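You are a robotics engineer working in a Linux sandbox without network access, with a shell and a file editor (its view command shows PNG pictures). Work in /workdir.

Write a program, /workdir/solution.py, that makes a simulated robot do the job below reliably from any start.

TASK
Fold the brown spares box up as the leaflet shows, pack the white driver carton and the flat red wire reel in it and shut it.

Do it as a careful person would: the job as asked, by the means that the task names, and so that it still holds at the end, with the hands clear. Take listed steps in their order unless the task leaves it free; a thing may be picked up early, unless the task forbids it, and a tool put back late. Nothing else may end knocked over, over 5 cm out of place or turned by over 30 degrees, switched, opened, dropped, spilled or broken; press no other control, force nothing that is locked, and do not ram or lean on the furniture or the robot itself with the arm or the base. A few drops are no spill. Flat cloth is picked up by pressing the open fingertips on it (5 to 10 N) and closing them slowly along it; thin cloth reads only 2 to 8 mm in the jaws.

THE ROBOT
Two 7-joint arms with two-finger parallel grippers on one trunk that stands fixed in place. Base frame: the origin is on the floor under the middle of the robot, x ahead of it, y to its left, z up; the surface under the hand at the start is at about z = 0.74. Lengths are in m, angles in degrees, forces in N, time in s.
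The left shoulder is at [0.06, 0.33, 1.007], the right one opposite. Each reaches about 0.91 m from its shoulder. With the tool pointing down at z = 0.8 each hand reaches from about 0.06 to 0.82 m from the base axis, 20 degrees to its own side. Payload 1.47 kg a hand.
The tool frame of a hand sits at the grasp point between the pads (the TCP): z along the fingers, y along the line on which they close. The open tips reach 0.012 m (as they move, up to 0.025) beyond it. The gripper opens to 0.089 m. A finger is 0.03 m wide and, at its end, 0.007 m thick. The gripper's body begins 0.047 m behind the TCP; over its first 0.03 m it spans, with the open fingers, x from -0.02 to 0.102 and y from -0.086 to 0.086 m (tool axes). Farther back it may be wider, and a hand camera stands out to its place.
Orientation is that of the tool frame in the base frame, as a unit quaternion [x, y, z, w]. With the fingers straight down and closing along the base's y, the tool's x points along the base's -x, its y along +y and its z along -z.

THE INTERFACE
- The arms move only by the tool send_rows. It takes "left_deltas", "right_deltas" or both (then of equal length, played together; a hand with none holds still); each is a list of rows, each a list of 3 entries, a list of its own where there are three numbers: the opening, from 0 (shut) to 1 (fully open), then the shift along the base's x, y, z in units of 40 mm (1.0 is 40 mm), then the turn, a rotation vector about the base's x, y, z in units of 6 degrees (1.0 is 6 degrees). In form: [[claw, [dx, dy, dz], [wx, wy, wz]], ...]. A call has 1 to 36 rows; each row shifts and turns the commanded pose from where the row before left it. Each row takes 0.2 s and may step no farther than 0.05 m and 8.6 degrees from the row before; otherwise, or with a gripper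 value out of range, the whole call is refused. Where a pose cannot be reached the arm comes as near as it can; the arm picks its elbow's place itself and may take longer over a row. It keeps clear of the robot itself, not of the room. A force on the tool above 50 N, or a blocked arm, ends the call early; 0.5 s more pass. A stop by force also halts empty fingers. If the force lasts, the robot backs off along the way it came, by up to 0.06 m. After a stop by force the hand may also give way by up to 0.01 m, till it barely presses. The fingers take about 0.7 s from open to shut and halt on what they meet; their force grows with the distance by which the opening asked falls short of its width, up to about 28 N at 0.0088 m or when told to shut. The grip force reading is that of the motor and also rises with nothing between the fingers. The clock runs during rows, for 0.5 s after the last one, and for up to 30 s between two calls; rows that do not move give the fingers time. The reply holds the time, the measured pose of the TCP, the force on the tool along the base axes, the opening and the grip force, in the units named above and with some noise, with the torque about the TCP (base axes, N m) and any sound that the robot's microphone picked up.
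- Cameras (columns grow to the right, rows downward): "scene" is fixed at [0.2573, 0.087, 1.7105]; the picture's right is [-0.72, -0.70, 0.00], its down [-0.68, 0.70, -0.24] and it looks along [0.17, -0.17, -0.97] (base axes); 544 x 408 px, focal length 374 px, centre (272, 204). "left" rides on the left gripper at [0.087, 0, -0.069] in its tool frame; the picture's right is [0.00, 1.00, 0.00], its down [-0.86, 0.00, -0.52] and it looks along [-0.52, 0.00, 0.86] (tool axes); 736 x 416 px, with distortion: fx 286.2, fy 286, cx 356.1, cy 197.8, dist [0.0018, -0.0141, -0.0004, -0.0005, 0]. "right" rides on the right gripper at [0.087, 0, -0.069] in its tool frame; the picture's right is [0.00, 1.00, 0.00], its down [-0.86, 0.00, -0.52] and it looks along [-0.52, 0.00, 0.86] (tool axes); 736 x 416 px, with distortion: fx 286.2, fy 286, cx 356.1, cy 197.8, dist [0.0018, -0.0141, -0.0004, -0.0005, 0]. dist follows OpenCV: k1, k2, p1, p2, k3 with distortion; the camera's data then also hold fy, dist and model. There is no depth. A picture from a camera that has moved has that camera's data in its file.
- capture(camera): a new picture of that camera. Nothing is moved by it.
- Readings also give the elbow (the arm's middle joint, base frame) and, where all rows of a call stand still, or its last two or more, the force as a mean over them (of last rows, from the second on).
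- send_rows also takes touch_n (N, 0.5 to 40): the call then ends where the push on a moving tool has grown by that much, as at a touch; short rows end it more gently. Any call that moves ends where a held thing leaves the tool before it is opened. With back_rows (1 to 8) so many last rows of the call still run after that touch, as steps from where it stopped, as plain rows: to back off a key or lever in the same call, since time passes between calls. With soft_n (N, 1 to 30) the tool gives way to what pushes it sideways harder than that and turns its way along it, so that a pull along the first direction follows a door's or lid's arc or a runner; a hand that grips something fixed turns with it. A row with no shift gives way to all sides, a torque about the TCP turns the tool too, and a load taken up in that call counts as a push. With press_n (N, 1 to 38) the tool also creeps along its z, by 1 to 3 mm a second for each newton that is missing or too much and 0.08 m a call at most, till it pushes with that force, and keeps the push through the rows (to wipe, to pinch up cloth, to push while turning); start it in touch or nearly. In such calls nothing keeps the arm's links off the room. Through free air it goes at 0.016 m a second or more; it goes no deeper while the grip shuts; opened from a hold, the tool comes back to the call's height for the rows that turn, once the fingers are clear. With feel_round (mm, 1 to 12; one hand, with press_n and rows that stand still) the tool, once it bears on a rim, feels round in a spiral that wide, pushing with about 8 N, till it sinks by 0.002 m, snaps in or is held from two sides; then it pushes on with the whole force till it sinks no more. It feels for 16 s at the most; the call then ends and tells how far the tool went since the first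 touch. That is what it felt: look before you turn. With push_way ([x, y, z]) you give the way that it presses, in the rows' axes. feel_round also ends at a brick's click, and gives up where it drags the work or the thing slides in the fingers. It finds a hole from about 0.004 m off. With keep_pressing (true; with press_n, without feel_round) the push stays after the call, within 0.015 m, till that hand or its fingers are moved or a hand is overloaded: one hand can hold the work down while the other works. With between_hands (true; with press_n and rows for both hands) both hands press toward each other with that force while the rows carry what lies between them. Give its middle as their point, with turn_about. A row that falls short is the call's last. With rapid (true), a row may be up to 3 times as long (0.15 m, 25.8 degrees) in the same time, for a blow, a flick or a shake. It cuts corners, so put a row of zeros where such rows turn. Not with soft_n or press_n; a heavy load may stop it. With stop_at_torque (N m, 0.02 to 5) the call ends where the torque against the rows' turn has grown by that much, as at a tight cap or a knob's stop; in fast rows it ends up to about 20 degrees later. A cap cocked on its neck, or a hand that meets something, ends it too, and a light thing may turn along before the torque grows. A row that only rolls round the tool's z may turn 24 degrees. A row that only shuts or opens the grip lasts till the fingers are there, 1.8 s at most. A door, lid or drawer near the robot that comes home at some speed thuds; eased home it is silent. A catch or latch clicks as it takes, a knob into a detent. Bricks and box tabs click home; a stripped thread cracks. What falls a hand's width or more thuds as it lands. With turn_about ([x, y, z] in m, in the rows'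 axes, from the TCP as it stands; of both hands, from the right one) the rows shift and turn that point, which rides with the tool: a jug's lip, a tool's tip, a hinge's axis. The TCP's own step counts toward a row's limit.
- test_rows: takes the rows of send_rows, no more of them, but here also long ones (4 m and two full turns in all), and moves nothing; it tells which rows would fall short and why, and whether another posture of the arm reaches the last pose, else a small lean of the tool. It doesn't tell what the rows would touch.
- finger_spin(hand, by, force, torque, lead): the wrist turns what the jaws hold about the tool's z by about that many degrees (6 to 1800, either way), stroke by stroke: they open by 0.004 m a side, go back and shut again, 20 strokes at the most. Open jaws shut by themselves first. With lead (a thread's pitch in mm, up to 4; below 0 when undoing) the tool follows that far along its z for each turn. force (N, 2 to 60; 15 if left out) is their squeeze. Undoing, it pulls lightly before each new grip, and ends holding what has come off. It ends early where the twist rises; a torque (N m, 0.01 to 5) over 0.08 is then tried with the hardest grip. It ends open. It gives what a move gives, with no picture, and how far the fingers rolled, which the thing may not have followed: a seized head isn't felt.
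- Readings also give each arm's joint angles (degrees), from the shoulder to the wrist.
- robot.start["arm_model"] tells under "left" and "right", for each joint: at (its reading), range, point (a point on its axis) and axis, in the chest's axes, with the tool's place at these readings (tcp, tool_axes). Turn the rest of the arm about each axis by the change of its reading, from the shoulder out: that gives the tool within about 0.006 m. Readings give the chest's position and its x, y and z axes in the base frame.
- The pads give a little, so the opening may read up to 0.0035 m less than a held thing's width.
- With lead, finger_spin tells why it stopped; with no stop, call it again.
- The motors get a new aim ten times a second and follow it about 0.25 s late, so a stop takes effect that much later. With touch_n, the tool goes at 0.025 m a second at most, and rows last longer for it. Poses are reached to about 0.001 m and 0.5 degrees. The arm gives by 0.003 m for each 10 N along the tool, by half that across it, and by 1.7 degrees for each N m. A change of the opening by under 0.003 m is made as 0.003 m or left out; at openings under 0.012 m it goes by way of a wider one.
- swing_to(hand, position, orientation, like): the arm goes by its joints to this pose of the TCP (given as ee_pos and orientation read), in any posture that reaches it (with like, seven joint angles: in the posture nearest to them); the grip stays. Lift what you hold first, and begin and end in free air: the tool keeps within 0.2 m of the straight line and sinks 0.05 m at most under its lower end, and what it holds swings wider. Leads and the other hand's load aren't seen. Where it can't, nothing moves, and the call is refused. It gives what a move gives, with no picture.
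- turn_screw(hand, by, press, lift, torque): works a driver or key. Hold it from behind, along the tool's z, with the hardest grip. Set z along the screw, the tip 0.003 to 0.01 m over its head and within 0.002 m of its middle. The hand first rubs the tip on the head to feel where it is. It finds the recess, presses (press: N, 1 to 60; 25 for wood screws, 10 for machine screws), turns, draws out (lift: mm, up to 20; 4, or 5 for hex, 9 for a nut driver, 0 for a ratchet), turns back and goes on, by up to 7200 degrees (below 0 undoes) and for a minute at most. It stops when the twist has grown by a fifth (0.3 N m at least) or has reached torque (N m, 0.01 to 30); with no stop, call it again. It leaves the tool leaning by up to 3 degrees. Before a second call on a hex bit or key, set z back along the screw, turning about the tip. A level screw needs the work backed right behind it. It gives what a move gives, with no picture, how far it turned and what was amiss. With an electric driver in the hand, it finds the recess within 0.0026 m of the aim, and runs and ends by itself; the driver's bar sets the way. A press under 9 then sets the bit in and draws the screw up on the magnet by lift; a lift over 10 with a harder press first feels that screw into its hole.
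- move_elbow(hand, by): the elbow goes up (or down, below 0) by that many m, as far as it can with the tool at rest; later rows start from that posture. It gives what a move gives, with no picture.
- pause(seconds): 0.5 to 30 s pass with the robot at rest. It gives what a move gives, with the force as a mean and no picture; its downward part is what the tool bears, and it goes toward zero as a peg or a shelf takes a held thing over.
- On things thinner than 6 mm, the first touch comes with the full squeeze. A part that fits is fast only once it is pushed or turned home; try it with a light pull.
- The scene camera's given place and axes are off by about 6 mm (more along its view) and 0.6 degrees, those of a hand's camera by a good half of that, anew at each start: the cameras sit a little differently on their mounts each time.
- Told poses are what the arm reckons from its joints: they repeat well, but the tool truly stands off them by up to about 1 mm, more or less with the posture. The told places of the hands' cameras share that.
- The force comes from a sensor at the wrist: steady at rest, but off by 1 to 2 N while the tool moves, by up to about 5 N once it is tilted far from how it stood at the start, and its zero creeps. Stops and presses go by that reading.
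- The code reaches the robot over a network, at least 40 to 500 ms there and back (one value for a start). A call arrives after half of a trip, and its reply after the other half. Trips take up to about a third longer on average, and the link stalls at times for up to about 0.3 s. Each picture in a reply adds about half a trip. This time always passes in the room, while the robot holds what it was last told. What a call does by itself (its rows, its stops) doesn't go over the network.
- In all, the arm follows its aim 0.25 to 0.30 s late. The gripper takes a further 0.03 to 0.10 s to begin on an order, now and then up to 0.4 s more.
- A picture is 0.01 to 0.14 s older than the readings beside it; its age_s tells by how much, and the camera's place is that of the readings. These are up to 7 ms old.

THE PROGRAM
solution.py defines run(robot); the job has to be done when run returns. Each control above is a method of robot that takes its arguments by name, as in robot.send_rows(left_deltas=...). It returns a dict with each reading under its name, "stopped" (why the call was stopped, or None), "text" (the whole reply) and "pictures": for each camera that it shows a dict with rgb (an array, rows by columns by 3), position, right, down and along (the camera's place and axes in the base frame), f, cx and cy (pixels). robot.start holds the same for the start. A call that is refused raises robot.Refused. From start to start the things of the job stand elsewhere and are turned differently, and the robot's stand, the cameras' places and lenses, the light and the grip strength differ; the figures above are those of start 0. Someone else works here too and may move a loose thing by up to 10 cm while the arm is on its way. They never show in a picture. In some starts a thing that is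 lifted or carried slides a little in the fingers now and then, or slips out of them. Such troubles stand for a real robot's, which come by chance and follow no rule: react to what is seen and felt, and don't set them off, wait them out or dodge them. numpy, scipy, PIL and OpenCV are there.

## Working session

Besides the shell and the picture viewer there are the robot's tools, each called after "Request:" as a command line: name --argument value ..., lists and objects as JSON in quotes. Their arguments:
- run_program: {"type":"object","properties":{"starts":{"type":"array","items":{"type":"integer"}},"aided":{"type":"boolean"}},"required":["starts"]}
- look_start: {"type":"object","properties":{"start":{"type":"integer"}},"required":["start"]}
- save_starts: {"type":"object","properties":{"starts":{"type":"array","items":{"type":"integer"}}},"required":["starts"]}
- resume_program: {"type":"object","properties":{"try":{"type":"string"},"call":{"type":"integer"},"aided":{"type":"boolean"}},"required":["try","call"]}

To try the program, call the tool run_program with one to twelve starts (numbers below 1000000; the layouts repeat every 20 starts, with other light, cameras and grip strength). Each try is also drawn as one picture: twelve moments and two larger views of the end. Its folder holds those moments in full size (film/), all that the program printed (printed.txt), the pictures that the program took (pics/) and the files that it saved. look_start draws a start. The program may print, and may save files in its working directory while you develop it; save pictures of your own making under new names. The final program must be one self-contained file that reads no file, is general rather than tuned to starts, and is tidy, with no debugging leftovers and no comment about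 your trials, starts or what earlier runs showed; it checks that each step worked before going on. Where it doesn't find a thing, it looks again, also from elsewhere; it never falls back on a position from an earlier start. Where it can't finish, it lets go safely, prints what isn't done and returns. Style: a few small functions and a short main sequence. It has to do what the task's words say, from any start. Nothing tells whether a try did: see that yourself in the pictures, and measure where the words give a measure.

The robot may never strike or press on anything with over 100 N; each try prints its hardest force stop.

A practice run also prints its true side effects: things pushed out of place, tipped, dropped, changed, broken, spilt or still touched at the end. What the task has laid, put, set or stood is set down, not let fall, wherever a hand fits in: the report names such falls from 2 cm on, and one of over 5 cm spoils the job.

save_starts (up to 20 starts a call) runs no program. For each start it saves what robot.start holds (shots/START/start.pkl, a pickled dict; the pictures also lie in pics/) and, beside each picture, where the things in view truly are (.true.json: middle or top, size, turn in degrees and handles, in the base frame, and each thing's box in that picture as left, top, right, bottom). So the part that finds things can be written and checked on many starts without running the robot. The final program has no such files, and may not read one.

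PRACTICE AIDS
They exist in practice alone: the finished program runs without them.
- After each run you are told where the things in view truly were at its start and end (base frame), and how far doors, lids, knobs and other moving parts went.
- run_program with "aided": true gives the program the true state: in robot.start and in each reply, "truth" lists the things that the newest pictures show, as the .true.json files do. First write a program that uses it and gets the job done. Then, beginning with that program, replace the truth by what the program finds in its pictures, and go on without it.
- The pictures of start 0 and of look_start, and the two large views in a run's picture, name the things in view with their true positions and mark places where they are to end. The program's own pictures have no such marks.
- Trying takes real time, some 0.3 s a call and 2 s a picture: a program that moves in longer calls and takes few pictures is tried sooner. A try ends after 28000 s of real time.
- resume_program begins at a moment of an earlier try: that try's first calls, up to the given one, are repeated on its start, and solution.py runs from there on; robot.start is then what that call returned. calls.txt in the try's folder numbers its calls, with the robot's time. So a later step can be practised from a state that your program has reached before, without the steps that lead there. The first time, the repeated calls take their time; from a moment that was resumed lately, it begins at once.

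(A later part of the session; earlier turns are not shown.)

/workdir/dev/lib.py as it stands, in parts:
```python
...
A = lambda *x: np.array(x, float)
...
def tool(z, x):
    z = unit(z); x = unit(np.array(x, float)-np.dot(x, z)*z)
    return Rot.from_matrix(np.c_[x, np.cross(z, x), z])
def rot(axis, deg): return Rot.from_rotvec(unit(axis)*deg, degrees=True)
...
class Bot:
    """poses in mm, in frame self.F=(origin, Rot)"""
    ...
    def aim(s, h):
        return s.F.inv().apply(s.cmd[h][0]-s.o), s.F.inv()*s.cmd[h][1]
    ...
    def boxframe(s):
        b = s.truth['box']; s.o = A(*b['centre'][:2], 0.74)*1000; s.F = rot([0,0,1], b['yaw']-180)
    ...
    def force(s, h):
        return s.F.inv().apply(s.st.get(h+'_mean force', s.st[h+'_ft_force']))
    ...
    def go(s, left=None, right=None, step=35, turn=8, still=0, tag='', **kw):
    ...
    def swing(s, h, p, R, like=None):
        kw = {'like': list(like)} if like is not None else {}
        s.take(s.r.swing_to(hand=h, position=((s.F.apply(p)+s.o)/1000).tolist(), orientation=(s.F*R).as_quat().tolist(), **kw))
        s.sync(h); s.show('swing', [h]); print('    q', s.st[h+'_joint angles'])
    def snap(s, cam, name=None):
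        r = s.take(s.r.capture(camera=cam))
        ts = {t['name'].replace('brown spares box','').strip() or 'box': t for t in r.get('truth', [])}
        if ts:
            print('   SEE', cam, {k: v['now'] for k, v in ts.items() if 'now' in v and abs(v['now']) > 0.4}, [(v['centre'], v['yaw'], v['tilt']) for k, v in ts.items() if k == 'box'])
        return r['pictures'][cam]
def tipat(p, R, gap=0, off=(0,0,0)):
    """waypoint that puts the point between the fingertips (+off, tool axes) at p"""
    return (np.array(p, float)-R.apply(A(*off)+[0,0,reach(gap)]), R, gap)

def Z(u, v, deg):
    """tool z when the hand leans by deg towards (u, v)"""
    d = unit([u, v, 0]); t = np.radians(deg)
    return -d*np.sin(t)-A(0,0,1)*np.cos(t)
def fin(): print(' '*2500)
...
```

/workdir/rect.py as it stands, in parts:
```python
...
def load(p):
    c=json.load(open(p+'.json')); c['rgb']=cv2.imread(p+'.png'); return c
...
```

Request:
resume_program --try "011_start0" --call 7

```text
start 0: the program crashed; ended at 36 s after 9 calls; force stops 0; side effects: spares box is still touched; picture: runs/013_start0/film.png
truly, at the start (base frame, m): brown spares box middle [0.463, -0.128, 0.741], turned 169.0 degrees; white driver carton middle [0.403, 0.142, 0.748], turned -105.0 degrees; brown spares box inside top [0.462, -0.13, 0.743], turned 169.0 degrees; flat red wire reel middle [0.507, 0.115, 0.748], turned -106.0 degrees; blue workshop t-shirt middle [0.628, 0.308, 0.784], its own corners (two of the hem, then the upper outer ends) [[0.722, 0.316, 0.744], [0.618, 0.289, 0.742], [0.708, 0.437, 0.752], [0.697, 0.248, 0.741]], the middle of its top edge [0.517, 0.34, 0.744], 12% lying open; brown spares box inner wall middle [0.495, 0.034, 0.741], turned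 to -0.0 degrees (shut 90.0, open 0.0); brown spares box wall top middle [0.489, 0.005, 0.741], turned to -0.0 degrees (shut 90.0, open 0.0); brown spares box back wall middle [0.443, -0.23, 0.741], turned to -0.0 degrees (shut 90.0, open 0.0); brown spares box right back ear middle [0.326, -0.206, 0.741], turned to 0.0 degrees (shut 90.0, open 0.0); brown spares box lid middle [0.423, -0.327, 0.741], turned to 0.0 degrees (shut 90.0, open 0.0); brown spares box front wall middle [0.483, -0.026, 0.741], turned to -0.0 degrees (shut 90.0, open 0.0); brown spares box right lid wing middle [0.317, -0.31, 0.741], turned to 0.0 degrees (shut 90.0, open 0.0); brown spares box right front ear middle [0.366, -0.004, 0.741], turned to -0.0 degrees (shut 90.0, open 0.0); brown spares box right side middle [0.346, -0.105, 0.741], turned to -0.0 degrees (shut 90.0, open 0.0); brown spares box left back ear middle [0.56, -0.252, 0.741], turned to 0.0 degrees (shut 90.0, open 0.0); brown spares box left lid wing middle [0.529, -0.352, 0.741], turned to 0.0 degrees (shut 90.0, open 0.0)
truly, at the end (base frame, m): brown spares box middle [0.466, -0.128, 0.741], turned 169.0 degrees; brown spares box inside top [0.465, -0.13, 0.743], turned 169.0 degrees; flat red wire reel middle [0.507, 0.115, 0.748], turned -106.0 degrees; brown spares box right side middle [0.349, -0.106, 0.742], turned to 1.2 degrees (shut 90.0, open 0.0); brown spares box front wall middle [0.485, -0.026, 0.742], turned to 0.0 degrees (shut 90.0, open 0.0); brown spares box right back ear middle [0.33, -0.207, 0.742], turned to 0.0 degrees (shut 90.0, open 0.0); brown spares box left side middle [0.583, -0.151, 0.742], turned to 0.1 degrees (shut 90.0, open 0.0); brown spares box wall top middle [0.491, 0.004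, 0.742], turned to -0.0 degrees (shut 90.0, open 0.0); brown spares box right front ear middle [0.368, -0.005, 0.742], turned to 0.0 degrees (shut 90.0, open 0.0); brown spares box left front ear middle [0.602, -0.05, 0.742], turned to 0.0 degrees (shut 90.0, open 0.0); brown spares box back wall middle [0.446, -0.231, 0.742], turned to 0.0 degrees (shut 90.0, open 0.0); brown spares box inner wall middle [0.497, 0.034, 0.742], turned to -0.0 degrees (shut 90.0, open 0.0); brown spares box left back ear middle [0.563, -0.252, 0.742], turned to 0.0 degrees (shut 90.0, open 0.0); brown spares box right lid wing middle [0.321, -0.311, 0.742], turned to 0.0 degrees (shut 90.0, open 0.0); brown spares box lid middle [0.428, -0.328, 0.742], turned to -0.0 degrees (shut 90.0, open 0.0); brown spares box left lid wing middle [0.533, -0.352, 0.742], turned to 0.0 degrees (shut 90.0, open 0.0)
truly, parts that move: brown spares box inner wall turns from 90 (shut) to 0 (open) degrees: -0 at the start, -0 to -0 on the way, -0 at the end; brown spares box wall top turns from 90 (shut) to 0 (open) degrees: -0 at the start, -0 to -0 on the way, -0 at the end; brown spares box back wall turns from 90 (shut) to 0 (open) degrees: -0 at the start, -0 to -0 on the way, 0 at the end; brown spares box right back ear turns from 90 (shut) to 0 (open) degrees: 0 at the start, 0 to 0 on the way, 0 at the end; brown spares box lid turns from 90 (shut) to 0 (open) degrees: 0 at the start, 0 to 0 on the way, -0 at the end; brown spares box front wall turns from 90 (shut) to 0 (open) degrees: -0 at the start, -0 to -0 on the way, 0 at the end; brown spares box right lid wing turns from 90 (shut) to 0 (open) degrees: 0 at the start, 0 to 0 on the way, 0 at the end; brown spares box right front ear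 turns from 90 (shut) to 0 (open) degrees: -0 at the start, -0 to -0 on the way, 0 at the end
.01, 0.02], 0.0]
[28.3] push -145.0 | l tip[19.8 20.6  7. ] F[-0.7 -0.2 25.6] g0.0 | r tip[-116.5   -9.8    2.5] F[-3.5 -0.7  4.6] g60.9
#LOG ["right", [-52.9, -45.3, 98.9, 148.0, 68.2, 45.9, 91.8], [0.346, -0.1153, 0.7628], [-0.637, 0.771, -0.022, 0.018], [348.67, -115.96, 761.34], [-0.63569, 0.77115, -0.02693, 0.0222], [-6.52, -0.56, 7.5], [-0.03, 0.3, 0.03], 60]
#LOG ["left", [58.1, 41.8, -22.1, 96.0, 47.4, 49.0, 88.3], [0.49, -0.104, 0.7697], [0.755, 0.631, -0.158, 0.074], [484.79, -99.64, 750.4], [0.75482, 0.63285, -0.16096, 0.06199], [-0.65, -0.15, 25.53], [0.18, 0.0, 0.02], 0.0]
[29.9] push -143.0 | l tip[19.9 20.6  7. ] F[-0.6 -0.3 25.5] g0.0 | r tip[-116.1   -9.9    2.3] F[-6.3 -1.8  7.5] g61.2
#LOG ["right", [-53.5, -45.2, 99.0, 147.8, 68.1, 46.2, 91.5], [0.3468, -0.1154, 0.7622], [-0.637, 0.77, -0.02, 0.016], [350.64, -116.35, 760.84], [-0.63569, 0.77115, -0.02693, 0.0222], [-10.25, 1.07, 8.62], [-0.01, 0.42, -0.02], 60]
#LOG ["left", [58.1, 41.8, -22.1, 96.0, 47.4, 49.0, 88.2], [0.49, -0.104, 0.7697], [0.755, 0.631, -0.158, 0.074], [484.79, -99.64, 750.4], [0.75482, 0.63285, -0.16096, 0.06199], [-0.5, -0.25, 25.43], [0.18, 0.03, 0.01], 0.0]
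[31.6] push -141.0 | l tip[19.9 20.6  7. ] F[-0.4 -0.3 25.4] g0.0 | r tip[-115.4   -9.8    1.8] F[-10.3  -0.9   8.6] g61.9
#LOG ["right", [-54.2, -45.2, 99.2, 147.4, 67.8, 46.7, 91.6], [0.3474, -0.1157, 0.7621], [-0.637, 0.771, -0.017, 0.013], [352.6, -116.73, 760.34], [-0.63569, 0.77115, -0.02693, 0.0222], [-13.81, 0.79, 9.76], [0.11, 0.5, 0.07], 60]
#LOG ["left", [58.1, 41.8, -22.1, 96.0, 47.4, 49.0, 88.2], [0.4901, -0.104, 0.7697], [0.755, 0.631, -0.158, 0.074], [484.79, -99.64, 750.4], [0.75482, 0.63285, -0.16096, 0.06199], [-0.26, -0.4, 25.23], [0.18, -0.01, 0.02], 0.0]
[33.3] push -139.0 | l tip[20.  20.7  7. ] F[-0.2 -0.4 25.2] g0.0 | r tip[-115.   -10.     1.9] F[-13.7  -1.9   9.8] g62.9
[35.1] lift 15 | l tip[21.3 22.   7.8] F[-0.3  0.9  2.1] g0.0 | r tip[-114.1   -9.9    4.6] F[-0.4 -0.1  0.4] g59.8 STOP stopped in row 3 (right hand): the held thing left the tool; the commanded pose is now the
Traceback (most recent call last):
  File "solution.py", line 126, in run
    b.snap('right'); M(b.truth['right side']['now'])
                       ~~~~~~~^^^^^^^^^^^^^^
KeyError: 'right side'
```

```bash
cd /workdir; ./last
```

```text
runs/013_start0
[21.5]  | r tip[-121.9   -9.5   11.5] F[-0.3 -0.1 -0.1] g59.8
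[24.3]  | l tip[19.8 20.6  7. ] F[-0.9 -0.1 25.8] g0.0
[26.4]  | l tip[19.8 20.6  7. ] F[-0.8 -0.2 25.8] g0.0 | r tip[-120.3  -10.1    2.7] F[-1.1 -1.2  4.1] g60.5
[28.3] push -145.0 | l tip[19.8 20.6  7. ] F[-0.7 -0.2 25.6] g0.0 | r tip[-116.5   -9.8    2.5] F[-3.5 -0.7  4.6] g60.9
[29.9] push -143.0 | l tip[19.9 20.6  7. ] F[-0.6 -0.3 25.5] g0.0 | r tip[-116.1   -9.9    2.3] F[-6.3 -1.8  7.5] g61.2
[31.6] push -141.0 | l tip[19.9 20.6  7. ] F[-0.4 -0.3 25.4] g0.0 | r tip[-115.4   -9.8    1.8] F[-10.3  -0.9   8.6] g61.9
[33.3] push -139.0 | l tip[20.  20.7  7. ] F[-0.2 -0.4 25.2] g0.0 | r tip[-115.   -10.     1.9] F[-13.7  -1.9   9.8] g62.9
[35.1] lift 15 | l tip[21.3 22.   7.8] F[-0.3  0.9  2.1] g0.0 | r tip[-114.1   -9.9    4.6] F[-0.4 -0.1  0.4] g59.8 STOP stopped in row 3 (right hand): the held thing left the tool; the commanded pose is now th
Traceback (most recent call last):
  File "solution.py", line 126, in run
    b.snap('right'); M(b.truth['right side']['now'])
                       ~~~~~~~^^^^^^^^^^^^^^
KeyError: 'right side'
```

```bash
cd /workdir; cat > kin.py <<'EOF'
import numpy as np, pickle
from scipy.spatial.transform import Rotation as Rot
S0=pickle.load(open('/workdir/shots/0/start.pkl','rb'))
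def fk(h,q,S=S0):
    m=S['arm_model'][h]; P=np.array(m['point'])+S['chest position']; X=np.array(m['axis']); X/=np.linalg.norm(X,axis=1)[:,None]
    tcp=np.array(m['tcp'])+S['chest position']; R=Rot.from_matrix(np.array(m['tool_axes']).T)
    P=np.vstack([P,tcp])
    for i in range(7):
        r=Rot.from_rotvec(X[i]*np.radians(q[i]-m['at'][i]))
        P[i+1:]=r.apply(P[i+1:]-P[i])+P[i]; X[i+1:]=r.apply(X[i+1:]) if i<6 else X[i+1:]; R=r*R
    return P,X,R
def jac(h,q,at=None):
    P,X,R=fk(h,q); at=P[7] if at is None else at
    return np.vstack([np.cross(X,at-P[:7]).T,X.T])
if __name__=='__main__':
    np.set_printoptions(precision=3,suppress=True,linewidth=200)
    for h in ('left','right'):
        P,X,R=fk(h,np.zeros(7)); print(h); print(np.c_[P[:7],X],P[7]); print(R.as_matrix())
EOF
python3 kin.py
cat > dev/e2.py <<'EOF'
def run(robot):
    b = Bot(robot); b.o = A(463,-128,740); b.F = rot([0,0,1],-11)
    RR = tool(Z(-1,0,0), [1,0,0]); gap = 0; off = (15,0,0); z0 = 0.6
    T = lambda u, z, R=RR: tipat([u,-10,z], R, gap, off)
    b.go(right=[tipat([-175,-10,30], b.aim('right')[1], 0)], still=2)
    b.go(right=[T(-152,10)], still=2)
    b.go(left=[(b.aim('left')[0]+[-7,4,-20], None, None)], step=3, still=2); b.hold.add('left')
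    b.go(right=[T(-150,-1)], step=3, still=2)
    for u0 in np.arange(-145,-130,2.0):
        b.go(right=[T(u0,-1-(u0+145)*0.2)], step=2, still=2, tag=f'push {u0}')
        if b.force('right')[0] < -13: break
    r = -91.5-u0
    def M(th):
        f = b.force('right'); t = np.radians(th)
        print('     tangential %.1f radial %.1f' % (-f[2]*np.cos(t)-f[0]*np.sin(t), -f[0]*np.cos(t)+f[2]*np.sin(t)))
    for th0, th1 in ((0,15),(15,30),(30,45),(45,60)):
        b.go(right=[T(-91.5-r*np.cos(t),z0+(r+4)*np.sin(t)) for t in np.radians(np.linspace(th0,th1,5)[1:])], step=5, still=2, tag=f'lift {th1}')
        b.snap('right'); M(b.truth['right side']['now'])
    b.go(right=[(b.aim('right')[0]+[-6,0,6], None, None), T(-160,55)], step=4, still=2)
    b.snap('right')
    b.st = robot.pause(seconds=10)
    b.snap('right')
    fin()
EOF
./mk e2
```

```text
left
[[ 0.06   0.33   1.007  0.     0.    -1.   ]
 [ 0.06   0.33   1.007  0.     1.     0.   ]
 [ 0.06   0.33   1.3    0.    -0.    -1.   ]
 [ 0.112  0.33   1.3    0.     1.    -0.   ]
 [ 0.035  0.33   1.643 -0.    -0.    -1.   ]
 [ 0.035  0.33   1.643  0.     1.    -0.   ]
 [-0.041  0.33   1.74  -0.    -0.    -1.   ]] [-0.041  0.33   1.89 ]
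[[-1. -0.  0.]
 [ 0. -1.  0.]
 [ 0.  0.  1.]]
right
[[ 0.06  -0.33   1.007  0.     0.     1.   ]
 [ 0.06  -0.33   1.007 -0.     1.     0.   ]
 [ 0.06  -0.33   1.3    0.    -0.     1.   ]
 [ 0.112 -0.33   1.3   -0.     1.     0.   ]
 [ 0.035 -0.33   1.643  0.    -0.     1.   ]
 [ 0.035 -0.33   1.643 -0.     1.    -0.   ]
 [-0.041 -0.33   1.74   0.     0.     1.   ]] [-0.041 -0.33   1.89 ]
[[-1.  0.  0.]
 [-0. -1.  0.]
 [ 0.  0.  1.]]
```

Request:
resume_program --try "011_start0" --call 7 --aided true

```text
start 0: the program ran to its end; ended at 62 s after 19 calls; force stops 0; side effects: spares box is still touched; picture: runs/014_start0/film.png
truly, at the start (base frame, m): brown spares box middle [0.463, -0.128, 0.741], turned 169.0 degrees; white driver carton middle [0.403, 0.142, 0.748], turned -105.0 degrees; brown spares box inside top [0.462, -0.13, 0.743], turned 169.0 degrees; flat red wire reel middle [0.507, 0.115, 0.748], turned -106.0 degrees; blue workshop t-shirt middle [0.628, 0.308, 0.784], its own corners (two of the hem, then the upper outer ends) [[0.722, 0.316, 0.744], [0.618, 0.289, 0.742], [0.708, 0.437, 0.752], [0.697, 0.248, 0.741]], the middle of its top edge [0.517, 0.34, 0.744], 12% lying open; brown spares box inner wall middle [0.495, 0.034, 0.741], turned to -0.0 degrees (shut 90.0, open 0.0); brown spares box wall top middle [0.489, 0.005, 0.741], turned to -0.0 degrees (shut 90.0, open 0.0); brown spares box back wall middle [0.443, -0.23, 0.741], turned to -0.0 degrees (shut 90.0, open 0.0); brown spares box right back ear middle [0.326, -0.206, 0.741], turned to 0.0 degrees (shut 90.0, open 0.0); brown spares box lid middle [0.423, -0.327, 0.741], turned to 0.0 degrees (shut 90.0, open 0.0); brown spares box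 front wall middle [0.483, -0.026, 0.741], turned to -0.0 degrees (shut 90.0, open 0.0); brown spares box right lid wing middle [0.317, -0.31, 0.741], turned to 0.0 degrees (shut 90.0, open 0.0); brown spares box right front ear middle [0.366, -0.004, 0.741], turned to -0.0 degrees (shut 90.0, open 0.0); brown spares box right side middle [0.346, -0.105, 0.741], turned to -0.0 degrees (shut 90.0, open 0.0); brown spares box left back ear middle [0.56, -0.252, 0.741], turned to 0.0 degrees (shut 90.0, open 0.0); brown spares box left lid wing middle [0.529, -0.352, 0.741], turned to 0.0 degrees (shut 90.0, open 0.0)
truly, at the end (base frame, m): brown spares box middle [0.465, -0.129, 0.741], turned 169.0 degrees; white driver carton middle [0.403, 0.142, 0.748], turned -105.0 degrees; brown spares box inside top [0.464, -0.13, 0.743], turned 169.0 degrees; flat red wire reel middle [0.507, 0.115, 0.748], turned -106.0 degrees; brown spares box front wall middle [0.484, -0.026, 0.741], turned to 0.0 degrees (shut 90.0, open 0.0); brown spares box right side middle [0.348, -0.106, 0.742], turned to 1.7 degrees (shut 90.0, open 0.0); brown spares box left side middle [0.582, -0.151, 0.741], turned to 0.0 degrees (shut 90.0, open 0.0); brown spares box wall top middle [0.49, 0.004, 0.742], turned to -0.0 degrees (shut 90.0, open 0.0); brown spares box left front ear middle [0.601, -0.051, 0.742], turned to 0.0 degrees (shut 90.0, open 0.0); brown spares box right back ear middle [0.329, -0.207, 0.742], turned to 0.0 degrees (shut 90.0, open 0.0); brown spares box back wall middle [0.445, -0.231, 0.741], turned to 0.0 degrees (shut 90.0, open 0.0); brown spares box inner wall middle [0.496, 0.034, 0.742], turned to -0.0 degrees (shut 90.0, open 0.0); brown spares box right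 front ear middle [0.367, -0.006, 0.742], turned to 0.0 degrees (shut 90.0, open 0.0); brown spares box left back ear middle [0.562, -0.252, 0.742], turned to 0.0 degrees (shut 90.0, open 0.0); brown spares box right lid wing middle [0.32, -0.311, 0.742], turned to -0.0 degrees (shut 90.0, open 0.0); brown spares box lid middle [0.426, -0.328, 0.742], turned to -0.0 degrees (shut 90.0, open 0.0)
truly, parts that move: brown spares box inner wall turns from 90 (shut) to 0 (open) degrees: -0 at the start, -0 to -0 on the way, -0 at the end; brown spares box wall top turns from 90 (shut) to 0 (open) degrees: -0 at the start, -0 to -0 on the way, -0 at the end; brown spares box back wall turns from 90 (shut) to 0 (open) degrees: -0 at the start, -0 to -0 on the way, 0 at the end; brown spares box right back ear turns from 90 (shut) to 0 (open) degrees: 0 at the start, 0 to 0 on the way, 0 at the end; brown spares box lid turns from 90 (shut) to 0 (open) degrees: 0 at the start, 0 to 0 on the way, -0 at the end; brown spares box front wall turns from 90 (shut) to 0 (open) degrees: -0 at the start, -0 to -0 on the way, 0 at the end; brown spares box right lid wing turns from 90 (shut) to 0 (open) degrees: 0 at the start, 0 to 0 on the way, -0 at the end; brown spares box right front ear turns from 90 (shut) to 0 (open) degrees: -0 at the start, -0 to -0 on the way, 0 at the end
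```

```bash
cd /workdir; ./last
```

```text
runs/014_start0
[21.7]  | r tip[-175.5  -10.    30.2] F[-0.8 -0.2  0.4] g0.0
[25.3]  | r tip[-167.2  -10.1   10.5] F[-0.2 -0.  -0.2] g0.0
[28.3]  | l tip[19.9 20.7  7.1] F[-1.2  0.2 25.3] g0.0
[30.4]  | l tip[19.9 20.7  7.1] F[-1.1  0.2 25.3] g0.0 | r tip[-165.5  -10.2    0.4] F[-1.5 -2.9  5.2] g0.0
[32.2] push -145.0 | l tip[20.  20.7  7.1] F[-0.9  0.1 25.1] g0.0 | r tip[-161.6   -9.9    0.2] F[-4.3 -1.3  5.5] g0.0
[33.9] push -143.0 | l tip[20.  20.7  7.1] F[-0.7 -0.  24.9] g0.0 | r tip[-161.6  -10.     0.2] F[-9.3 -1.6  8.3] g0.0
[35.6] push -141.0 | l tip[20.1 20.7  7.1] F[-0.4 -0.1 24.6] g0.0 | r tip[-161.6   -9.9    0.3] F[-13.6  -3.5  14.2] g0.0
[37.9] lift 15 | l tip[20.5 20.7  7. ] F[ 0.3 -0.4 24.3] g0.0 | r tip[-159.2  -10.7   12.5] F[-8.6 -0.6 -1.4] g0.0
   SEE right {'right side': 13.0} [([0.464, -0.129, 0.741], 169.0, 0)]
     tangential 3.3 radial 8.1
[40.6] lift 30 | l tip[20.8 20.8  7. ] F[ 0.6 -0.5 24.4] g0.0 | r tip[-149.7  -10.4   27.5] F[-0.2 -0.2  0. ] g0.0
   SEE right {'right side': 1.6} [([0.465, -0.129, 0.741], 169.0, 0)]
     tangential -0.0 radial 0.2
[43.2] lift 45 | l tip[20.8 20.8  7. ] F[ 0.6 -0.4 24.4] g0.0 | r tip[-142.    -9.9   39.1] F[-0.4 -0.3 -0.3] g0.0
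   SEE right {'right side': 1.6} [([0.465, -0.129, 0.741], 169.0, 0)]
     tangential 0.3 radial 0.4
[45.7] lift 60 | l tip[20.8 20.8  7. ] F[ 0.7 -0.5 24.4] g0.0 | r tip[-131.4   -9.8   47.8] F[-0.2 -0.  -0.1] g0.0
   SEE right {'right side': 1.7} [([0.465, -0.129, 0.741], 169.0, 0)]
     tangential 0.1 radial 0.2
[50.1]  | l tip[20.8 20.8  7. ] F[ 0.7 -0.5 24.4] g0.0 | r tip[-175.1  -10.    54.8] F[-0.3 -0.  -0.3] g0.0
   SEE right {'right side': 1.7} [([0.465, -0.129, 0.741], 169.0, 0)]
   SEE right {'right side': 1.7} [([0.465, -0.129, 0.741], 169.0, 0)]
```

```bash
cd /workdir; cat > fitk.py <<'EOF'
import glob,json,numpy as np
from kin import *
np.set_printoptions(precision=2,suppress=True,linewidth=200)
D=[json.loads(l[5:]) for f in glob.glob('runs/*/printed.txt') for l in open(f) if l.startswith('#LOG')]
Am=[];bm=[];keep=[]
for h,q,p,o,cp,co,f,t,g in D:
    if f is None or np.linalg.norm(f)<4: continue
    J=jac(h,q); w=np.r_[f,t]; tau=J.T@w
    d=np.r_[np.array(p)*1000-cp,(Rot.from_quat(o)*Rot.from_quat(co).inv()).as_rotvec()*150]
    M=(J*tau)*np.r_[[1000]*3,[150]*3][:,None]
    Am.append(M);bm.append(d);keep.append((h,f))
from scipy.optimize import nnls
c,_=nnls(np.vstack(Am),np.hstack(bm)); print(1/(c+1e-9))
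for M,d,k in list(zip(Am,bm,keep))[::3][:20]: print(k,d,M@c-d)
EOF
python3 fitk.py
```

```text
[1.11e+03 4.83e+02 5.92e+02 1.00e+09 1.00e+09 4.18e+02 1.00e+09]
('left', [-1.13, 0.42, 25.33]) [ 5.31 -4.36 19.4  -2.19 -2.63 -0.07] [ 0.5  -0.58 -0.81 -1.56 -0.38  0.52]
('right', [-4.5, -0.45, 5.54]) [-1.53  0.39  1.18  0.03  0.3  -0.06] [ 0.54  0.06 -1.41  0.04  0.11  0.27]
('left', [-0.65, 0.11, 24.94]) [ 5.31 -4.36 19.4  -2.22 -3.04 -0.01] [ 0.64 -0.48 -0.88 -1.5   0.    0.49]
('right', [-8.55, 1.1, -1.38]) [-4.61  0.27 -1.97 -0.13  1.82  0.57] [ 0.98  1.26  0.82  0.17 -0.38  0.33]
('left', [0.52, -0.55, 24.4]) [ 6.11 -4.36 19.3  -2.2  -2.98  0.41] [ 0.29 -0.23 -0.67 -1.52 -0.21  0.19]
('left', [-0.93, 0.07, 25.82]) [ 5.21 -4.36 19.3  -2.19 -2.63 -0.07] [ 0.68 -0.76 -0.31 -1.65 -0.44  0.51]
('right', [-3.61, 0.03, 4.58]) [-1.21  0.38  1.26  0.49  1.26  0.11] [ 0.57  0.1  -1.38 -0.31 -0.95 -0.01]
('left', [-0.65, -0.15, 25.53]) [ 5.21 -4.36 19.3  -2.25 -3.    0.18] [ 0.75 -0.69 -0.38 -1.57 -0.1   0.28]
('right', [-13.81, 0.79, 9.76]) [-5.2   1.03  1.76  0.53  4.03  0.32] [ 1.13  1.48 -3.18  0.09 -2.22  0.46]
```

```bash
cd /workdir; cat > dev/e4.py <<'EOF'
def run(robot):
    b = Bot(robot); b.o = A(0,0,740)
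    for h, spots in (('left', [([560,-100],Z(0,1,0),[-1,0,0]), ([450,-50],Z(0,1,30),[-1,0,0]), ([300,50],Z(0,1,10),[0,1,0])]), ('right', [([300,-100],Z(0,1,0),[1,0,0]), ([450,-150],Z(0,-1,25),[1,0,0]), ([560,-200],Z(-1,0,20),[0,-1,0])])):
        for xy, z, x in spots:
            R = tool(z, x)
            b.swing(h, *tipat([*xy,120], R)[:2])
            b.go(**{h:[tipat([*xy,20], R)]}, still=2)
            b.go(**{h:[tipat([*xy,-5], R)]}, step=2, touch_n=4)
            p = b.aim(h)[0]; print('#NEW')
            for d in ([0,0,-2],[0,0,-9],[2,0,-9],[-3,0,-9],[0,2,-9],[0,-2,-9],[0,0,-9],[0,0,-4]):
                b.go(**{h:[(p+d, None, None)]}, step=3, still=3)
            print('#NEW')
            b.go(**{h:[tipat([*xy,120], R)]})
        b.go(**{h:[([350,300 if h=='left' else -300,250], None, None)]})
    fin()
EOF
./mk e4
```

```text
(no output)
```

Request:
run_program --starts '[0]' --aided true

```text
start 0: the program ran to its end; ended at 155 s after 74 calls; force stops 5, the hardest at 60 N; side effects: none; picture: runs/015_start0/film.png
truly, at the start (base frame, m): brown spares box middle [0.463, -0.128, 0.741], turned 169.0 degrees; white driver carton middle [0.403, 0.142, 0.748], turned -105.0 degrees; brown spares box inside top [0.462, -0.13, 0.743], turned 169.0 degrees; flat red wire reel middle [0.507, 0.115, 0.748], turned -106.0 degrees; blue workshop t-shirt middle [0.628, 0.308, 0.784], its own corners (two of the hem, then the upper outer ends) [[0.722, 0.316, 0.744], [0.618, 0.289, 0.742], [0.708, 0.437, 0.752], [0.697, 0.248, 0.741]], the middle of its top edge [0.517, 0.34, 0.744], 12% lying open; brown spares box inner wall middle [0.495, 0.034, 0.741], turned to -0.0 degrees (shut 90.0, open 0.0); brown spares box wall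 top middle [0.489, 0.005, 0.741], turned to -0.0 degrees (shut 90.0, open 0.0); brown spares box back wall middle [0.443, -0.23, 0.741], turned to -0.0 degrees (shut 90.0, open 0.0); brown spares box right back ear middle [0.326, -0.206, 0.741], turned to 0.0 degrees (shut 90.0, open 0.0); brown spares box lid middle [0.423, -0.327, 0.741], turned to 0.0 degrees (shut 90.0, open 0.0); brown spares box front wall middle [0.483, -0.026, 0.741], turned to -0.0 degrees (shut 90.0, open 0.0); brown spares box right lid wing middle [0.317, -0.31, 0.741], turned to 0.0 degrees (shut 90.0, open 0.0); brown spares box right front ear middle [0.366, -0.004, 0.741], turned to -0.0 degrees (shut 90.0, open 0.0); brown spares box right side middle [0.346, -0.105, 0.741], turned to -0.0 degrees (shut 90.0, open 0.0); brown spares box left back ear middle [0.56, -0.252, 0.741], turned to 0.0 degrees (shut 90.0, open 0.0); brown spares box left lid wing middle [0.529, -0.352, 0.741], turned to 0.0 degrees (shut 90.0, open 0.0)
truly, at the end (base frame, m): brown spares box middle [0.468, -0.13, 0.741], turned 169.0 degrees; white driver carton middle [0.403, 0.142, 0.748], turned -105.0 degrees; brown spares box inside top [0.468, -0.132, 0.743], turned 169.0 degrees; flat red wire reel middle [0.507, 0.115, 0.748], turned -106.0 degrees; brown spares box right lid wing middle [0.321, -0.312, 0.742], turned to 0.0 degrees (shut 90.0, open 0.0); brown spares box lid middle [0.428, -0.33, 0.742], turned to -0.0 degrees (shut 90.0, open 0.0); brown spares box right back ear middle [0.331, -0.208, 0.742], turned to 0.1 degrees (shut 90.0, open 0.0); brown spares box back wall middle [0.447, -0.233, 0.742], turned to 0.0 degrees (shut 90.0, open 0.0); brown spares box lid flap middle [0.409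, -0.422, 0.741], turned to 0.0 degrees (shut 90.0, open 0.0); brown spares box left lid wing middle [0.533, -0.354, 0.742], turned to 0.1 degrees (shut 90.0, open 0.0); brown spares box right side middle [0.351, -0.107, 0.742], turned to 0.1 degrees (shut 90.0, open 0.0); brown spares box left back ear middle [0.564, -0.255, 0.742], turned to 0.1 degrees (shut 90.0, open 0.0); blue workshop t-shirt middle [0.628, 0.308, 0.784], its own corners (two of the hem, then the upper outer ends) [[0.722, 0.316, 0.744], [0.618, 0.289, 0.742], [0.708, 0.437, 0.752], [0.697, 0.248, 0.741]], the middle of its top edge [0.517, 0.34, 0.744], 12% lying open; brown spares box left side middle [0.585, -0.154, 0.742], turned to 0.0 degrees (shut 90.0, open 0.0); brown spares box right front ear middle [0.371, -0.006, 0.742], turned to 0.1 degrees (shut 90.0, open 0.0); brown spares box front wall middle [0.488, -0.028, 0.742], turned to 0.0 degrees (shut 90.0, open 0.0)
truly, parts that move: brown spares box inner wall turns from 90 (shut) to 0 (open) degrees: -0 at the start, -0 to -0 on the way, -0 at the end; brown spares box wall top turns from 90 (shut) to 0 (open) degrees: -0 at the start, -0 to -0 on the way, 0 at the end; brown spares box back wall turns from 90 (shut) to 0 (open) degrees: -0 at the start, -0.1 to 0.1 on the way, 0 at the end; brown spares box right back ear turns from 90 (shut) to 0 (open) degrees: 0 at the start, 0 to 0.1 on the way, 0.1 at the end; brown spares box lid turns from 90 (shut) to 0 (open) degrees: 0 at the start, 0 to 0.1 on the way, -0 at the end; brown spares box front wall turns from 90 (shut) to 0 (open) degrees: -0 at the start, -0 to 0.1 on the way, 0 at the end; brown spares box right lid wing turns from 90 (shut) to 0 (open) degrees: 0 at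 the start, 0 to 0 on the way, 0 at the end; brown spares box right front ear turns from 90 (shut) to 0 (open) degrees: -0 at the start, -0 to 0.1 on the way, 0.1 at the end
```

```bash
cd /workdir; cat > fitk.py <<'EOF'
import glob,json,numpy as np
from kin import *
np.set_printoptions(precision=2,suppress=True,linewidth=200)
G=[[]]
for l in open('runs/015_start0/printed.txt'):
    if l.startswith('#NEW'): G.append([])
    if l.startswith('#LOG'): G[-1].append(json.loads(l[5:]))
Am=[];bm=[];keep=[]
for g in G:
    if len(g)<5: continue
    Ms=[];ds=[]
    for h,q,p,o,cp,co,f,t,_ in g:
        J=jac(h,q); w=np.r_[f,t]; tau=J.T@w
        ds.append(np.r_[np.array(p)*1000-cp,(Rot.from_quat(o)*Rot.from_quat(co).inv()).as_rotvec()*100])
        Ms.append((J*tau)*np.r_[[1000]*3,[100]*3][:,None]); keep.append((h,f))
    Am+=list(Ms-np.mean(Ms,0)); bm+=list(ds-np.mean(ds,0))
from scipy.optimize import nnls
c,_=nnls(np.vstack(Am),np.hstack(bm)); print(1/(c+1e-9)); print(np.std(np.vstack(Am)@c-np.hstack(bm)))
for M,d,k in list(zip(Am,bm,keep))[::2]: print(k,d,M@c-d)
EOF
python3 fitk.py; grep -c short runs/015_start0/printed.txt
```

```text
[1211.29  593.43  538.51  978.76  111.8   381.92   27.92]
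1.0041795433674192
('left', [-0.83, 0.97, 3.4]) [-1.19  1.34 -5.3   0.43  0.45 -0.08] [-1.13  0.45 -0.27  0.26  0.36  0.03]
('left', [-3.3, 2.34, 11.84]) [-0.89 -0.56  1.7   0.03  0.25 -0.28] [ 0.09 -0.13 -0.96 -0.12 -0.11  0.12]
('left', [0.09, -1.02, 10.28]) [-0.49 -1.76  1.4  -0.38 -0.15  0.12] [ 0.46 -0.14  0.39 -0.11 -0.01  0.03]
('left', [-0.85, 1.13, 11.33]) [ 0.21 -0.66  1.3   0.03 -0.15 -0.07] [ 0.25  0.02  0.33 -0.23 -0.04  0.03]
('left', [-1.0, 1.35, 4.34]) [-1.09  1.01 -4.99  0.17  0.1   0.28] [-0.46  1.21  1.42  0.27  0.75 -0.13]
('left', [-5.22, 4.83, 17.32]) [-2.29  0.11  1.21  0.17  0.38 -0.21] [ 1.14 -0.78 -0.98 -0.15 -0.26  0.06]
('left', [-1.46, 0.1, 14.83]) [-0.29 -1.79  1.31 -0.41 -0.14  0.14] [ 0.24  0.15  0.07  0.14 -0.07 -0.23]
('left', [-2.49, 3.28, 16.03]) [ 0.61 -0.69  1.41 -0.02 -0.   -0.1 ] [-0.43  0.17 -0.64 -0.06 -0.16  0.05]
('left', [-3.32, 2.44, 10.58]) [ 1.   -1.69 -9.97  0.55  0.25  0.02] [-1.08  1.64  9.99 -0.57 -0.2   0.02]
('left', [-0.05, -0.02, 0.17]) [-0.6   0.91  2.93 -0.42 -0.19 -0.08] [ 0.48 -0.43 -3.27  0.56  0.16  0.02]
('left', [-0.07, -0.01, 0.08]) [-0.6   0.61  2.53 -0.42 -0.19 -0.08] [ 0.47 -0.12 -2.88  0.57  0.16  0.01]
('left', [-0.01, -0.08, 0.22]) [-0.3   0.81  2.33 -0.42 -0.19 -0.08] [ 0.2  -0.35 -2.66  0.57  0.14 -0.04]
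('right', [-10.1, -6.32, 42.61]) [ 2.38  0.18  2.24 -0.36 -0.16 -0.16] [-0.54 -0.3  -1.57  0.44 -0.17  0.23]
('right', [-15.07, -3.51, 41.3]) [-0.32  0.48  2.64  0.04  0.04  0.04] [-0.2   0.54 -2.41  0.15  0.1  -0.05]
('right', [-1.02, -0.71, 4.03]) [-1.76  0.06 -4.13 -0.17  0.46  0.02] [-0.48 -0.45  1.55  0.11  0.24  0.03]
('right', [-5.7, -2.43, 16.9]) [-1.46 -0.04  1.08  0.02  0.41  0.22] [ 0.71  0.51 -0.95  0.03 -0.25 -0.11]
('right', [-2.1, -4.71, 15.31]) [ 0.44 -1.84  1.18 -0.17 -0.13 -0.11] [ 0.86  0.2  -0.56  0.01 -0.22 -0.07]
('right', [-2.49, -1.37, 15.28]) [ 0.54  0.16  1.18  0.02  0.07 -0.06] [-0.12  0.12 -0.48  0.01 -0.2   0.05]
('right', [-1.39, 0.23, 3.76]) [-1.03  0.4  -4.09 -0.13  0.62  0.01] [-1.15  0.08  1.02 -0.02  0.13  0.22]
('right', [-5.31, 0.54, 13.94]) [-0.62 -0.1   1.31  0.15  0.07  0.06] [ 0.53  0.05 -1.04 -0.16 -0.03 -0.03]
('right', [-3.53, -1.72, 13.36]) [-0.22 -2.    1.11 -0.24 -0.1  -0.15] [ 0.56  0.13 -0.37 -0.16 -0.    0.15]
('right', [-2.36, 0.54, 12.91]) [-0.03 -0.1   1.11  0.01 -0.07  0.04] [ 0.59  0.   -0.33  0.01 -0.12 -0.04]
0
```

```bash
cd /workdir; sed -i 's/if len(g)<5: continue/if len(g)<8 or min(np.linalg.norm(x[6]) for x in g)<1: continue\n    g=g[1:]/' fitk.py; python3 fitk.py | head -2; grep -v '^#' runs/015_start0/printed.txt | grep -B2 -A1 'STOP' | grep -v 'as was asked' | cut -c1-170 | sed -n 12,30p
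cat > dev/e5.py <<'EOF'
def run(robot):
    b = Bot(robot); b.boxframe()
    # drag the blank toward the robot and square it
    RL = tool(Z(0,1,0), [-1,0,0])
    b.swing('left', *tipat([0,-20,120], RL, 88)[:2])
    b.go(left=[tipat([0,-20,12], RL, 88)], still=2)
    b.go(left=[tipat([0,-20,-3], RL, 88)], step=2, touch_n=4)
    b.go(left=[(None,None,None)], still=4, press_n=8)
    p, R = b.aim('left')
    b.go(left=[(p+[-55,0,0], rot([0,0,1],11)*R, None)], step=6, press_n=8)
    b.go(left=[(b.aim('left')[0]+[0,0,120], None, None)])
    b.snap('left'); b.boxframe()
    RL = tool(Z(0,1,0), [-1,0,0]); RR = tool(Z(0,1,0), [1,0,0])
    TL = lambda u, z: tipat([u,0,z], RL, 0, (15,0,0))
    TR = lambda u, z: tipat([-u,0,z], RR, 0, (15,0,0))
    b.go(left=[TL(152,100)])
    b.swing('right', *TR(152,100)[:2])
    b.go(left=[TL(152,8)], right=[TR(152,8)], still=3)
    b.go(left=[TL(151,-1)], right=[TR(151,-0.5)], step=2, still=2)
    for u0 in np.arange(146,130,-2.0):
        b.go(left=[TL(u0,-1)], right=[TR(u0,-0.5)], step=2, still=2, tag=f'push {u0}')
        if b.force('right')[0] < -18: break
    r = u0-91.5
    for th0, th1 in ((0,10),(10,20),(20,30),(30,45),(45,60)):
        P = [(91.5+r*np.cos(t), 0.5+(r+6)*np.sin(t)) for t in np.radians(np.linspace(th0,th1,4)[1:])]
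        b.go(left=[TL(*p) for p in P], right=[TR(*p) for p in P], step=5, still=2, tag=f'lift {th1}')
        b.snap('right')
    b.go(left=[TL(165,60)], right=[TR(165,60)], step=5, still=2)
    b.snap('right')
    b.snap('left')
    fin()
EOF
./mk e5
```

```text
[1229.11  487.5   482.38  813.47  159.72  402.06   26.51]
0.47455558568666495
[62.8]  | l tip[300.2  49.7   2.3] F[-12.2   8.3  43.4] g0.0
[64.2]  | l tip[300.1  50.    2.3] F[-15.6   9.2  46.5] g0.0 STOP stopped in row 3 (left hand): the force on the tool passed its limit at 50 N (the readings
[66.5]  | l tip[295.2  52.7   8.4] F[-0.1 -0.   0.2] g0.0
--
    q [-12.4, -34.0, 54.9, 149.8, 33.3, 56.2, 17.3]
[84.1]  | r tip[ 299.2 -100.2   20.4] F[ 0.3  0.1 -0.7] g0.0
[87.4]  | r tip[ 299.8 -100.     0.6] F[-0.1 -0.2 -0.2] g0.0 STOP stopped in row 13 (right hand): the force on the tool passed its limit at 50 N (the readin
[89.0]  | r tip[299.9 -99.5   0.5] F[-6.1 -4.9 15.8] g0.0
[90.7]  | r tip[300.1 -99.    0.7] F[-1.   0.2  2.3] g0.0 STOP stopped in row 4 (right hand): the force on the tool passed its limit at 59 N (the reading
[92.2]  | r tip[300.4 -97.6   0.7] F[-1.6  0.2  3.4] g0.0 STOP stopped in row 4 (right hand): the force on the tool passed its limit at 60 N (the reading
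[94.6]  | r tip[300.5 -96.8   0.2] F[-10.1  -6.3  42.6] g0.3
[96.0]  | r tip[300.5 -96.5   0.4] F[-2.  -0.8  4.3] g0.0 STOP stopped in row 3 (right hand): the force on the tool passed its limit at 54 N (the reading
[98.3]  | r tip[300.5 -96.2   0.2] F[-15.6  -1.1  39.9] g0.0
--
    q [-6.3, -4.3, 20.4, 139.5, 37.8, 44.9, -13.4]
[108.7]  | r tip[ 449.8 -150.5   20.9] F[ 0.2  0.3 -0.6] g0.0
[113.4]  | r tip[ 450.7 -151.     4.9] F[-1.  -0.7  4. ] g0.0
--
    q [-80.9, -56.6, 88.5, 128.6, 72.3, 53.4, 60.2]
```

Request:
run_program --starts '[0]' --aided true

```text
start 0: the program ran to its end; ended at 50 s after 29 calls; force stops 2, the hardest at 50 N; side effects: none; picture: runs/016_start0/film.png
truly, at the start (base frame, m): brown spares box middle [0.463, -0.128, 0.741], turned 169.0 degrees; white driver carton middle [0.403, 0.142, 0.748], turned -105.0 degrees; brown spares box inside top [0.462, -0.13, 0.743], turned 169.0 degrees; flat red wire reel middle [0.507, 0.115, 0.748], turned -106.0 degrees; blue workshop t-shirt middle [0.628, 0.308, 0.784], its own corners (two of the hem, then the upper outer ends) [[0.722, 0.316, 0.744], [0.618, 0.289, 0.742], [0.708, 0.437, 0.752], [0.697, 0.248, 0.741]], the middle of its top edge [0.517, 0.34, 0.744], 12% lying open; brown spares box inner wall middle [0.495, 0.034, 0.741], turned to -0.0 degrees (shut 90.0, open 0.0); brown spares box wall top middle [0.489, 0.005, 0.741], turned to -0.0 degrees (shut 90.0, open 0.0); brown spares box back wall middle [0.443, -0.23, 0.741], turned to -0.0 degrees (shut 90.0, open 0.0); brown spares box right back ear middle [0.326, -0.206, 0.741], turned to 0.0 degrees (shut 90.0, open 0.0); brown spares box lid middle [0.423, -0.327, 0.741], turned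 to 0.0 degrees (shut 90.0, open 0.0); brown spares box front wall middle [0.483, -0.026, 0.741], turned to -0.0 degrees (shut 90.0, open 0.0); brown spares box right lid wing middle [0.317, -0.31, 0.741], turned to 0.0 degrees (shut 90.0, open 0.0); brown spares box right front ear middle [0.366, -0.004, 0.741], turned to -0.0 degrees (shut 90.0, open 0.0); brown spares box right side middle [0.346, -0.105, 0.741], turned to -0.0 degrees (shut 90.0, open 0.0); brown spares box left back ear middle [0.56, -0.252, 0.741], turned to 0.0 degrees (shut 90.0, open 0.0); brown spares box left lid wing middle [0.529, -0.352, 0.741], turned to 0.0 degrees (shut 90.0, open 0.0)
truly, at the end (base frame, m): brown spares box middle [0.413, -0.129, 0.741], turned 177.0 degrees; white driver carton middle [0.403, 0.142, 0.748], turned -105.0 degrees; brown spares box inside top [0.413, -0.131, 0.743], turned 177.0 degrees; brown spares box left side middle [0.522, -0.134, 0.763], turned to 50.2 degrees (shut 90.0, open 0.0); brown spares box right side middle [0.294, -0.123, 0.742], turned to 0.1 degrees (shut 90.0, open 0.0); brown spares box right front ear middle [0.299, -0.021, 0.742], turned to -0.0 degrees (shut 90.0, open 0.0); brown spares box left back ear middle [0.517, -0.237, 0.762], turned to -0.7 degrees (shut 90.0, open 0.0); box leaflet middle [0.733, -0.211, 0.873], turned -94.0 degrees; brown spares box left front ear middle [0.527, -0.032, 0.763], turned to 0.0 degrees (shut 90.0, open 0.0); brown spares box right back ear middle [0.289, -0.226, 0.742], turned to 0.6 degrees (shut 90.0, open 0.0); brown spares box front wall middle [0.418, -0.025, 0.742], turned to 0.0 degrees (shut 90.0, open 0.0); brown spares box back wall middle [0.408, -0.233, 0.741], turned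 to 0.0 degrees (shut 90.0, open 0.0); brown spares box wall top middle [0.42, 0.006, 0.742], turned to -0.0 degrees (shut 90.0, open 0.0); brown spares box left lid wing middle [0.511, -0.34, 0.742], turned to 1.3 degrees (shut 90.0, open 0.0); brown spares box inner wall middle [0.421, 0.036, 0.742], turned to -0.0 degrees (shut 90.0, open 0.0); brown spares box right lid wing middle [0.295, -0.33, 0.742], turned to 0.0 degrees (shut 90.0, open 0.0)
truly, parts that move: brown spares box inner wall turns from 90 (shut) to 0 (open) degrees: -0 at the start, -0 to -0 on the way, -0 at the end; brown spares box wall top turns from 90 (shut) to 0 (open) degrees: -0 at the start, -0 to -0 on the way, -0 at the end; brown spares box back wall turns from 90 (shut) to 0 (open) degrees: -0 at the start, -1.2 to 2 on the way, 0 at the end; brown spares box right back ear turns from 90 (shut) to 0 (open) degrees: 0 at the start, 0 to 0.6 on the way, 0.6 at the end; brown spares box lid turns from 90 (shut) to 0 (open) degrees: 0 at the start, 0 to 0 on the way, -0 at the end; brown spares box front wall turns from 90 (shut) to 0 (open) degrees: -0 at the start, -0 to 1 on the way, 0 at the end; brown spares box right lid wing turns from 90 (shut) to 0 (open) degrees: 0 at the start, 0 to 0 on the way, 0 at the end; brown spares box right front ear turns from 90 (shut) to 0 (open) degrees: -0 at the start, -0 to -0 on the way, -0 at the end
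```

```bash
cd /workdir; ./last
```

```text
runs/016_start0
[3.0] swing | l tip[ -0.1 -20.2 119.7] F[0.1 0.1 0.1] g88.7
    q [33.3, 36.6, 22.6, 84.3, -15.2, 62.0, -132.2]
[5.1]  | l tip[ -0.1 -20.2  12.7] F[ 0.3 -0.  -0.2] g88.7
[7.7]  | l tip[  0.2 -20.8   2.3] F[0.3 0.2 0.8] g88.7 STOP stopped in row 8 (left hand): the force on the tool changed by as much as was asked; the c
[9.5]  | l tip[  0.5 -21.2   2.3] F[-1.6  1.   7. ] g89.1
[12.4]  | l tip[-50.8 -21.6   1.5] F[2.9 0.8 7.6] g89.8
[13.7]  | l tip[-55.4 -20.   56. ] F[-0.2  0.3 -0.2] g88.1 STOP stopped in row 3 (left hand): the held thing left the tool; the commanded pose is now the  <<left hand out of reach, approached as far as the arm 
   SEE left {} [([0.419, -0.123, 0.741], 174.0, 0)]
[16.3]  | l tip[165.6  -1.   99.9] F[-0.  -0.6  0.3] g0.0
[20.6] swing | r tip[-166.9   -0.1  112.2] F[-0.1 -0.  -0.3] g88.7
    q [0.3, -38.6, 50.7, 157.9, 36.2, 54.7, 27.2]
[22.6]  | l tip[166.3  -0.3   7.7] F[ 0.2 -0.1 -0.2] g0.0 | r tip[-167.     0.2    8.1] F[-0.1  0.  -0.5] g0.0
[24.9]  | l tip[165.9  -0.8  -0.6] F[-0.5 -0.   0.6] g0.0 | r tip[-166.5    0.5    0.5] F[-1.5 -1.5  4.5] g0.0
[26.3] push 146.0 | l tip[163.3  -0.   -0.4] F[-0.8  0.2  1.4] g0.0 | r tip[-164.1    0.2    0.7] F[-0.2 -0.5 -0.3] g0.0 STOP stopped in row 3 (right hand): the force on the tool passed its limit at 50 N (the r
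[27.8] push 144.0 | l tip[162.4   0.2  -0.5] F[ 0.5 -0.   0.1] g0.0 | r tip[-161.2    0.8    0.6] F[-1.1 -0.   0. ] g0.0 STOP stopped in row 4 (right hand): the force on the tool passed its limit at 50 N (the r
[29.7] push 142.0 | l tip[162.4   1.8   1.1] F[ 8.2 -0.1  0. ] g0.0 | r tip[-160.8    0.4    0.5] F[-12.3  -1.5  10.6] g0.0
[31.3] push 140.0 | l tip[162.4   3.1   2.2] F[ 9.6 -0.   0.1] g0.0 | r tip[-160.8    0.2    0.6] F[-17.5  -1.   13.2] g0.0
[33.0] push 138.0 | l tip[162.7   4.    2.9] F[13.6 -0.1  0.1] g0.0 | r tip[-160.7    0.3    0.6] F[-21.8  -2.5  17. ] g0.0
[34.9] lift 10 | l tip[163.1   4.1  14. ] F[14.4  0.3  0.2] g0.0 | r tip[-159.9   -1.8    6.5] F[-14.9  -0.3  -0.6] g0.0
   SEE right {'right side': 2.4, 'left side': 2.0, 'back wall': -1.2} [([0.421, -0.122, 0.749], 175.0, 2)]
[37.3] lift 20 | l tip[162.3   4.8  22.7] F[15.8  0.3  0.1] g0.0 | r tip[-158.1   -2.1   15.1] F[-16.7  -0.6  -0.8] g0.0
   SEE right {'right side': 12.3, 'left side': 14.6, 'back wall': -0.8} [([0.422, -0.122, 0.748], 175.0, 1)]
[39.7] lift 30 | l tip[156.6   2.7  34.3] F[11.9  0.2  4.7] g0.0 | r tip[-153.    -1.5   24.1] F[-13.5  -0.5  -0.2] g0.0
   SEE right {'right side': 13.7, 'left side': 41.2, 'back wall': 0.6, 'left lid wing': 0.5} [([0.426, -0.124, 0.746], 175.0, 3)]
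[42.1] lift 45 | l tip[147.8   1.2  47.9] F[8.6 0.2 8.8] g0.0 | r tip[-145.3   -1.4   35.1] F[-12.3  -0.3   0.8] g0.0
   SEE right {'right side': 13.7, 'left side': 65.7, 'back wall': 1.5, 'left lid wing': 1.0} [([0.432, -0.125, 0.75], 175.0, 5)]
[44.5] lift 60 | l tip[134.   -0.9  55.6] F[ 3.3  0.4 10.1] g0.0 | r tip[-132.6   -1.4   44.5] F[-7.4  0.2  0.2] g0.0
   SEE right {'right side': 8.2, 'left side': 97.3, 'left back ear': -0.7, 'back wall': 2.0, 'front wall': 1.0} [([0.445, -0.127, 0.755], 174.0, 9)]
[48.6]  | l tip[179.1  -0.2  59.6] F[-0.   0.1  0.2] g0.0 | r tip[-179.    -0.    59.4] F[-0.2 -0.1 -0.2] g0.0
   SEE right {'left side': 50.2, 'left back ear': -0.7, 'right back ear': 0.6, 'left lid wing': 1.3} [([0.413, -0.129, 0.741], 177.0, 0)]
   SEE left {'left side': 50.2, 'left back ear': -0.7, 'right back ear': 0.6, 'left lid wing': 1.3} [([0.413, -0.129, 0.741], 177.0, 0)]
```

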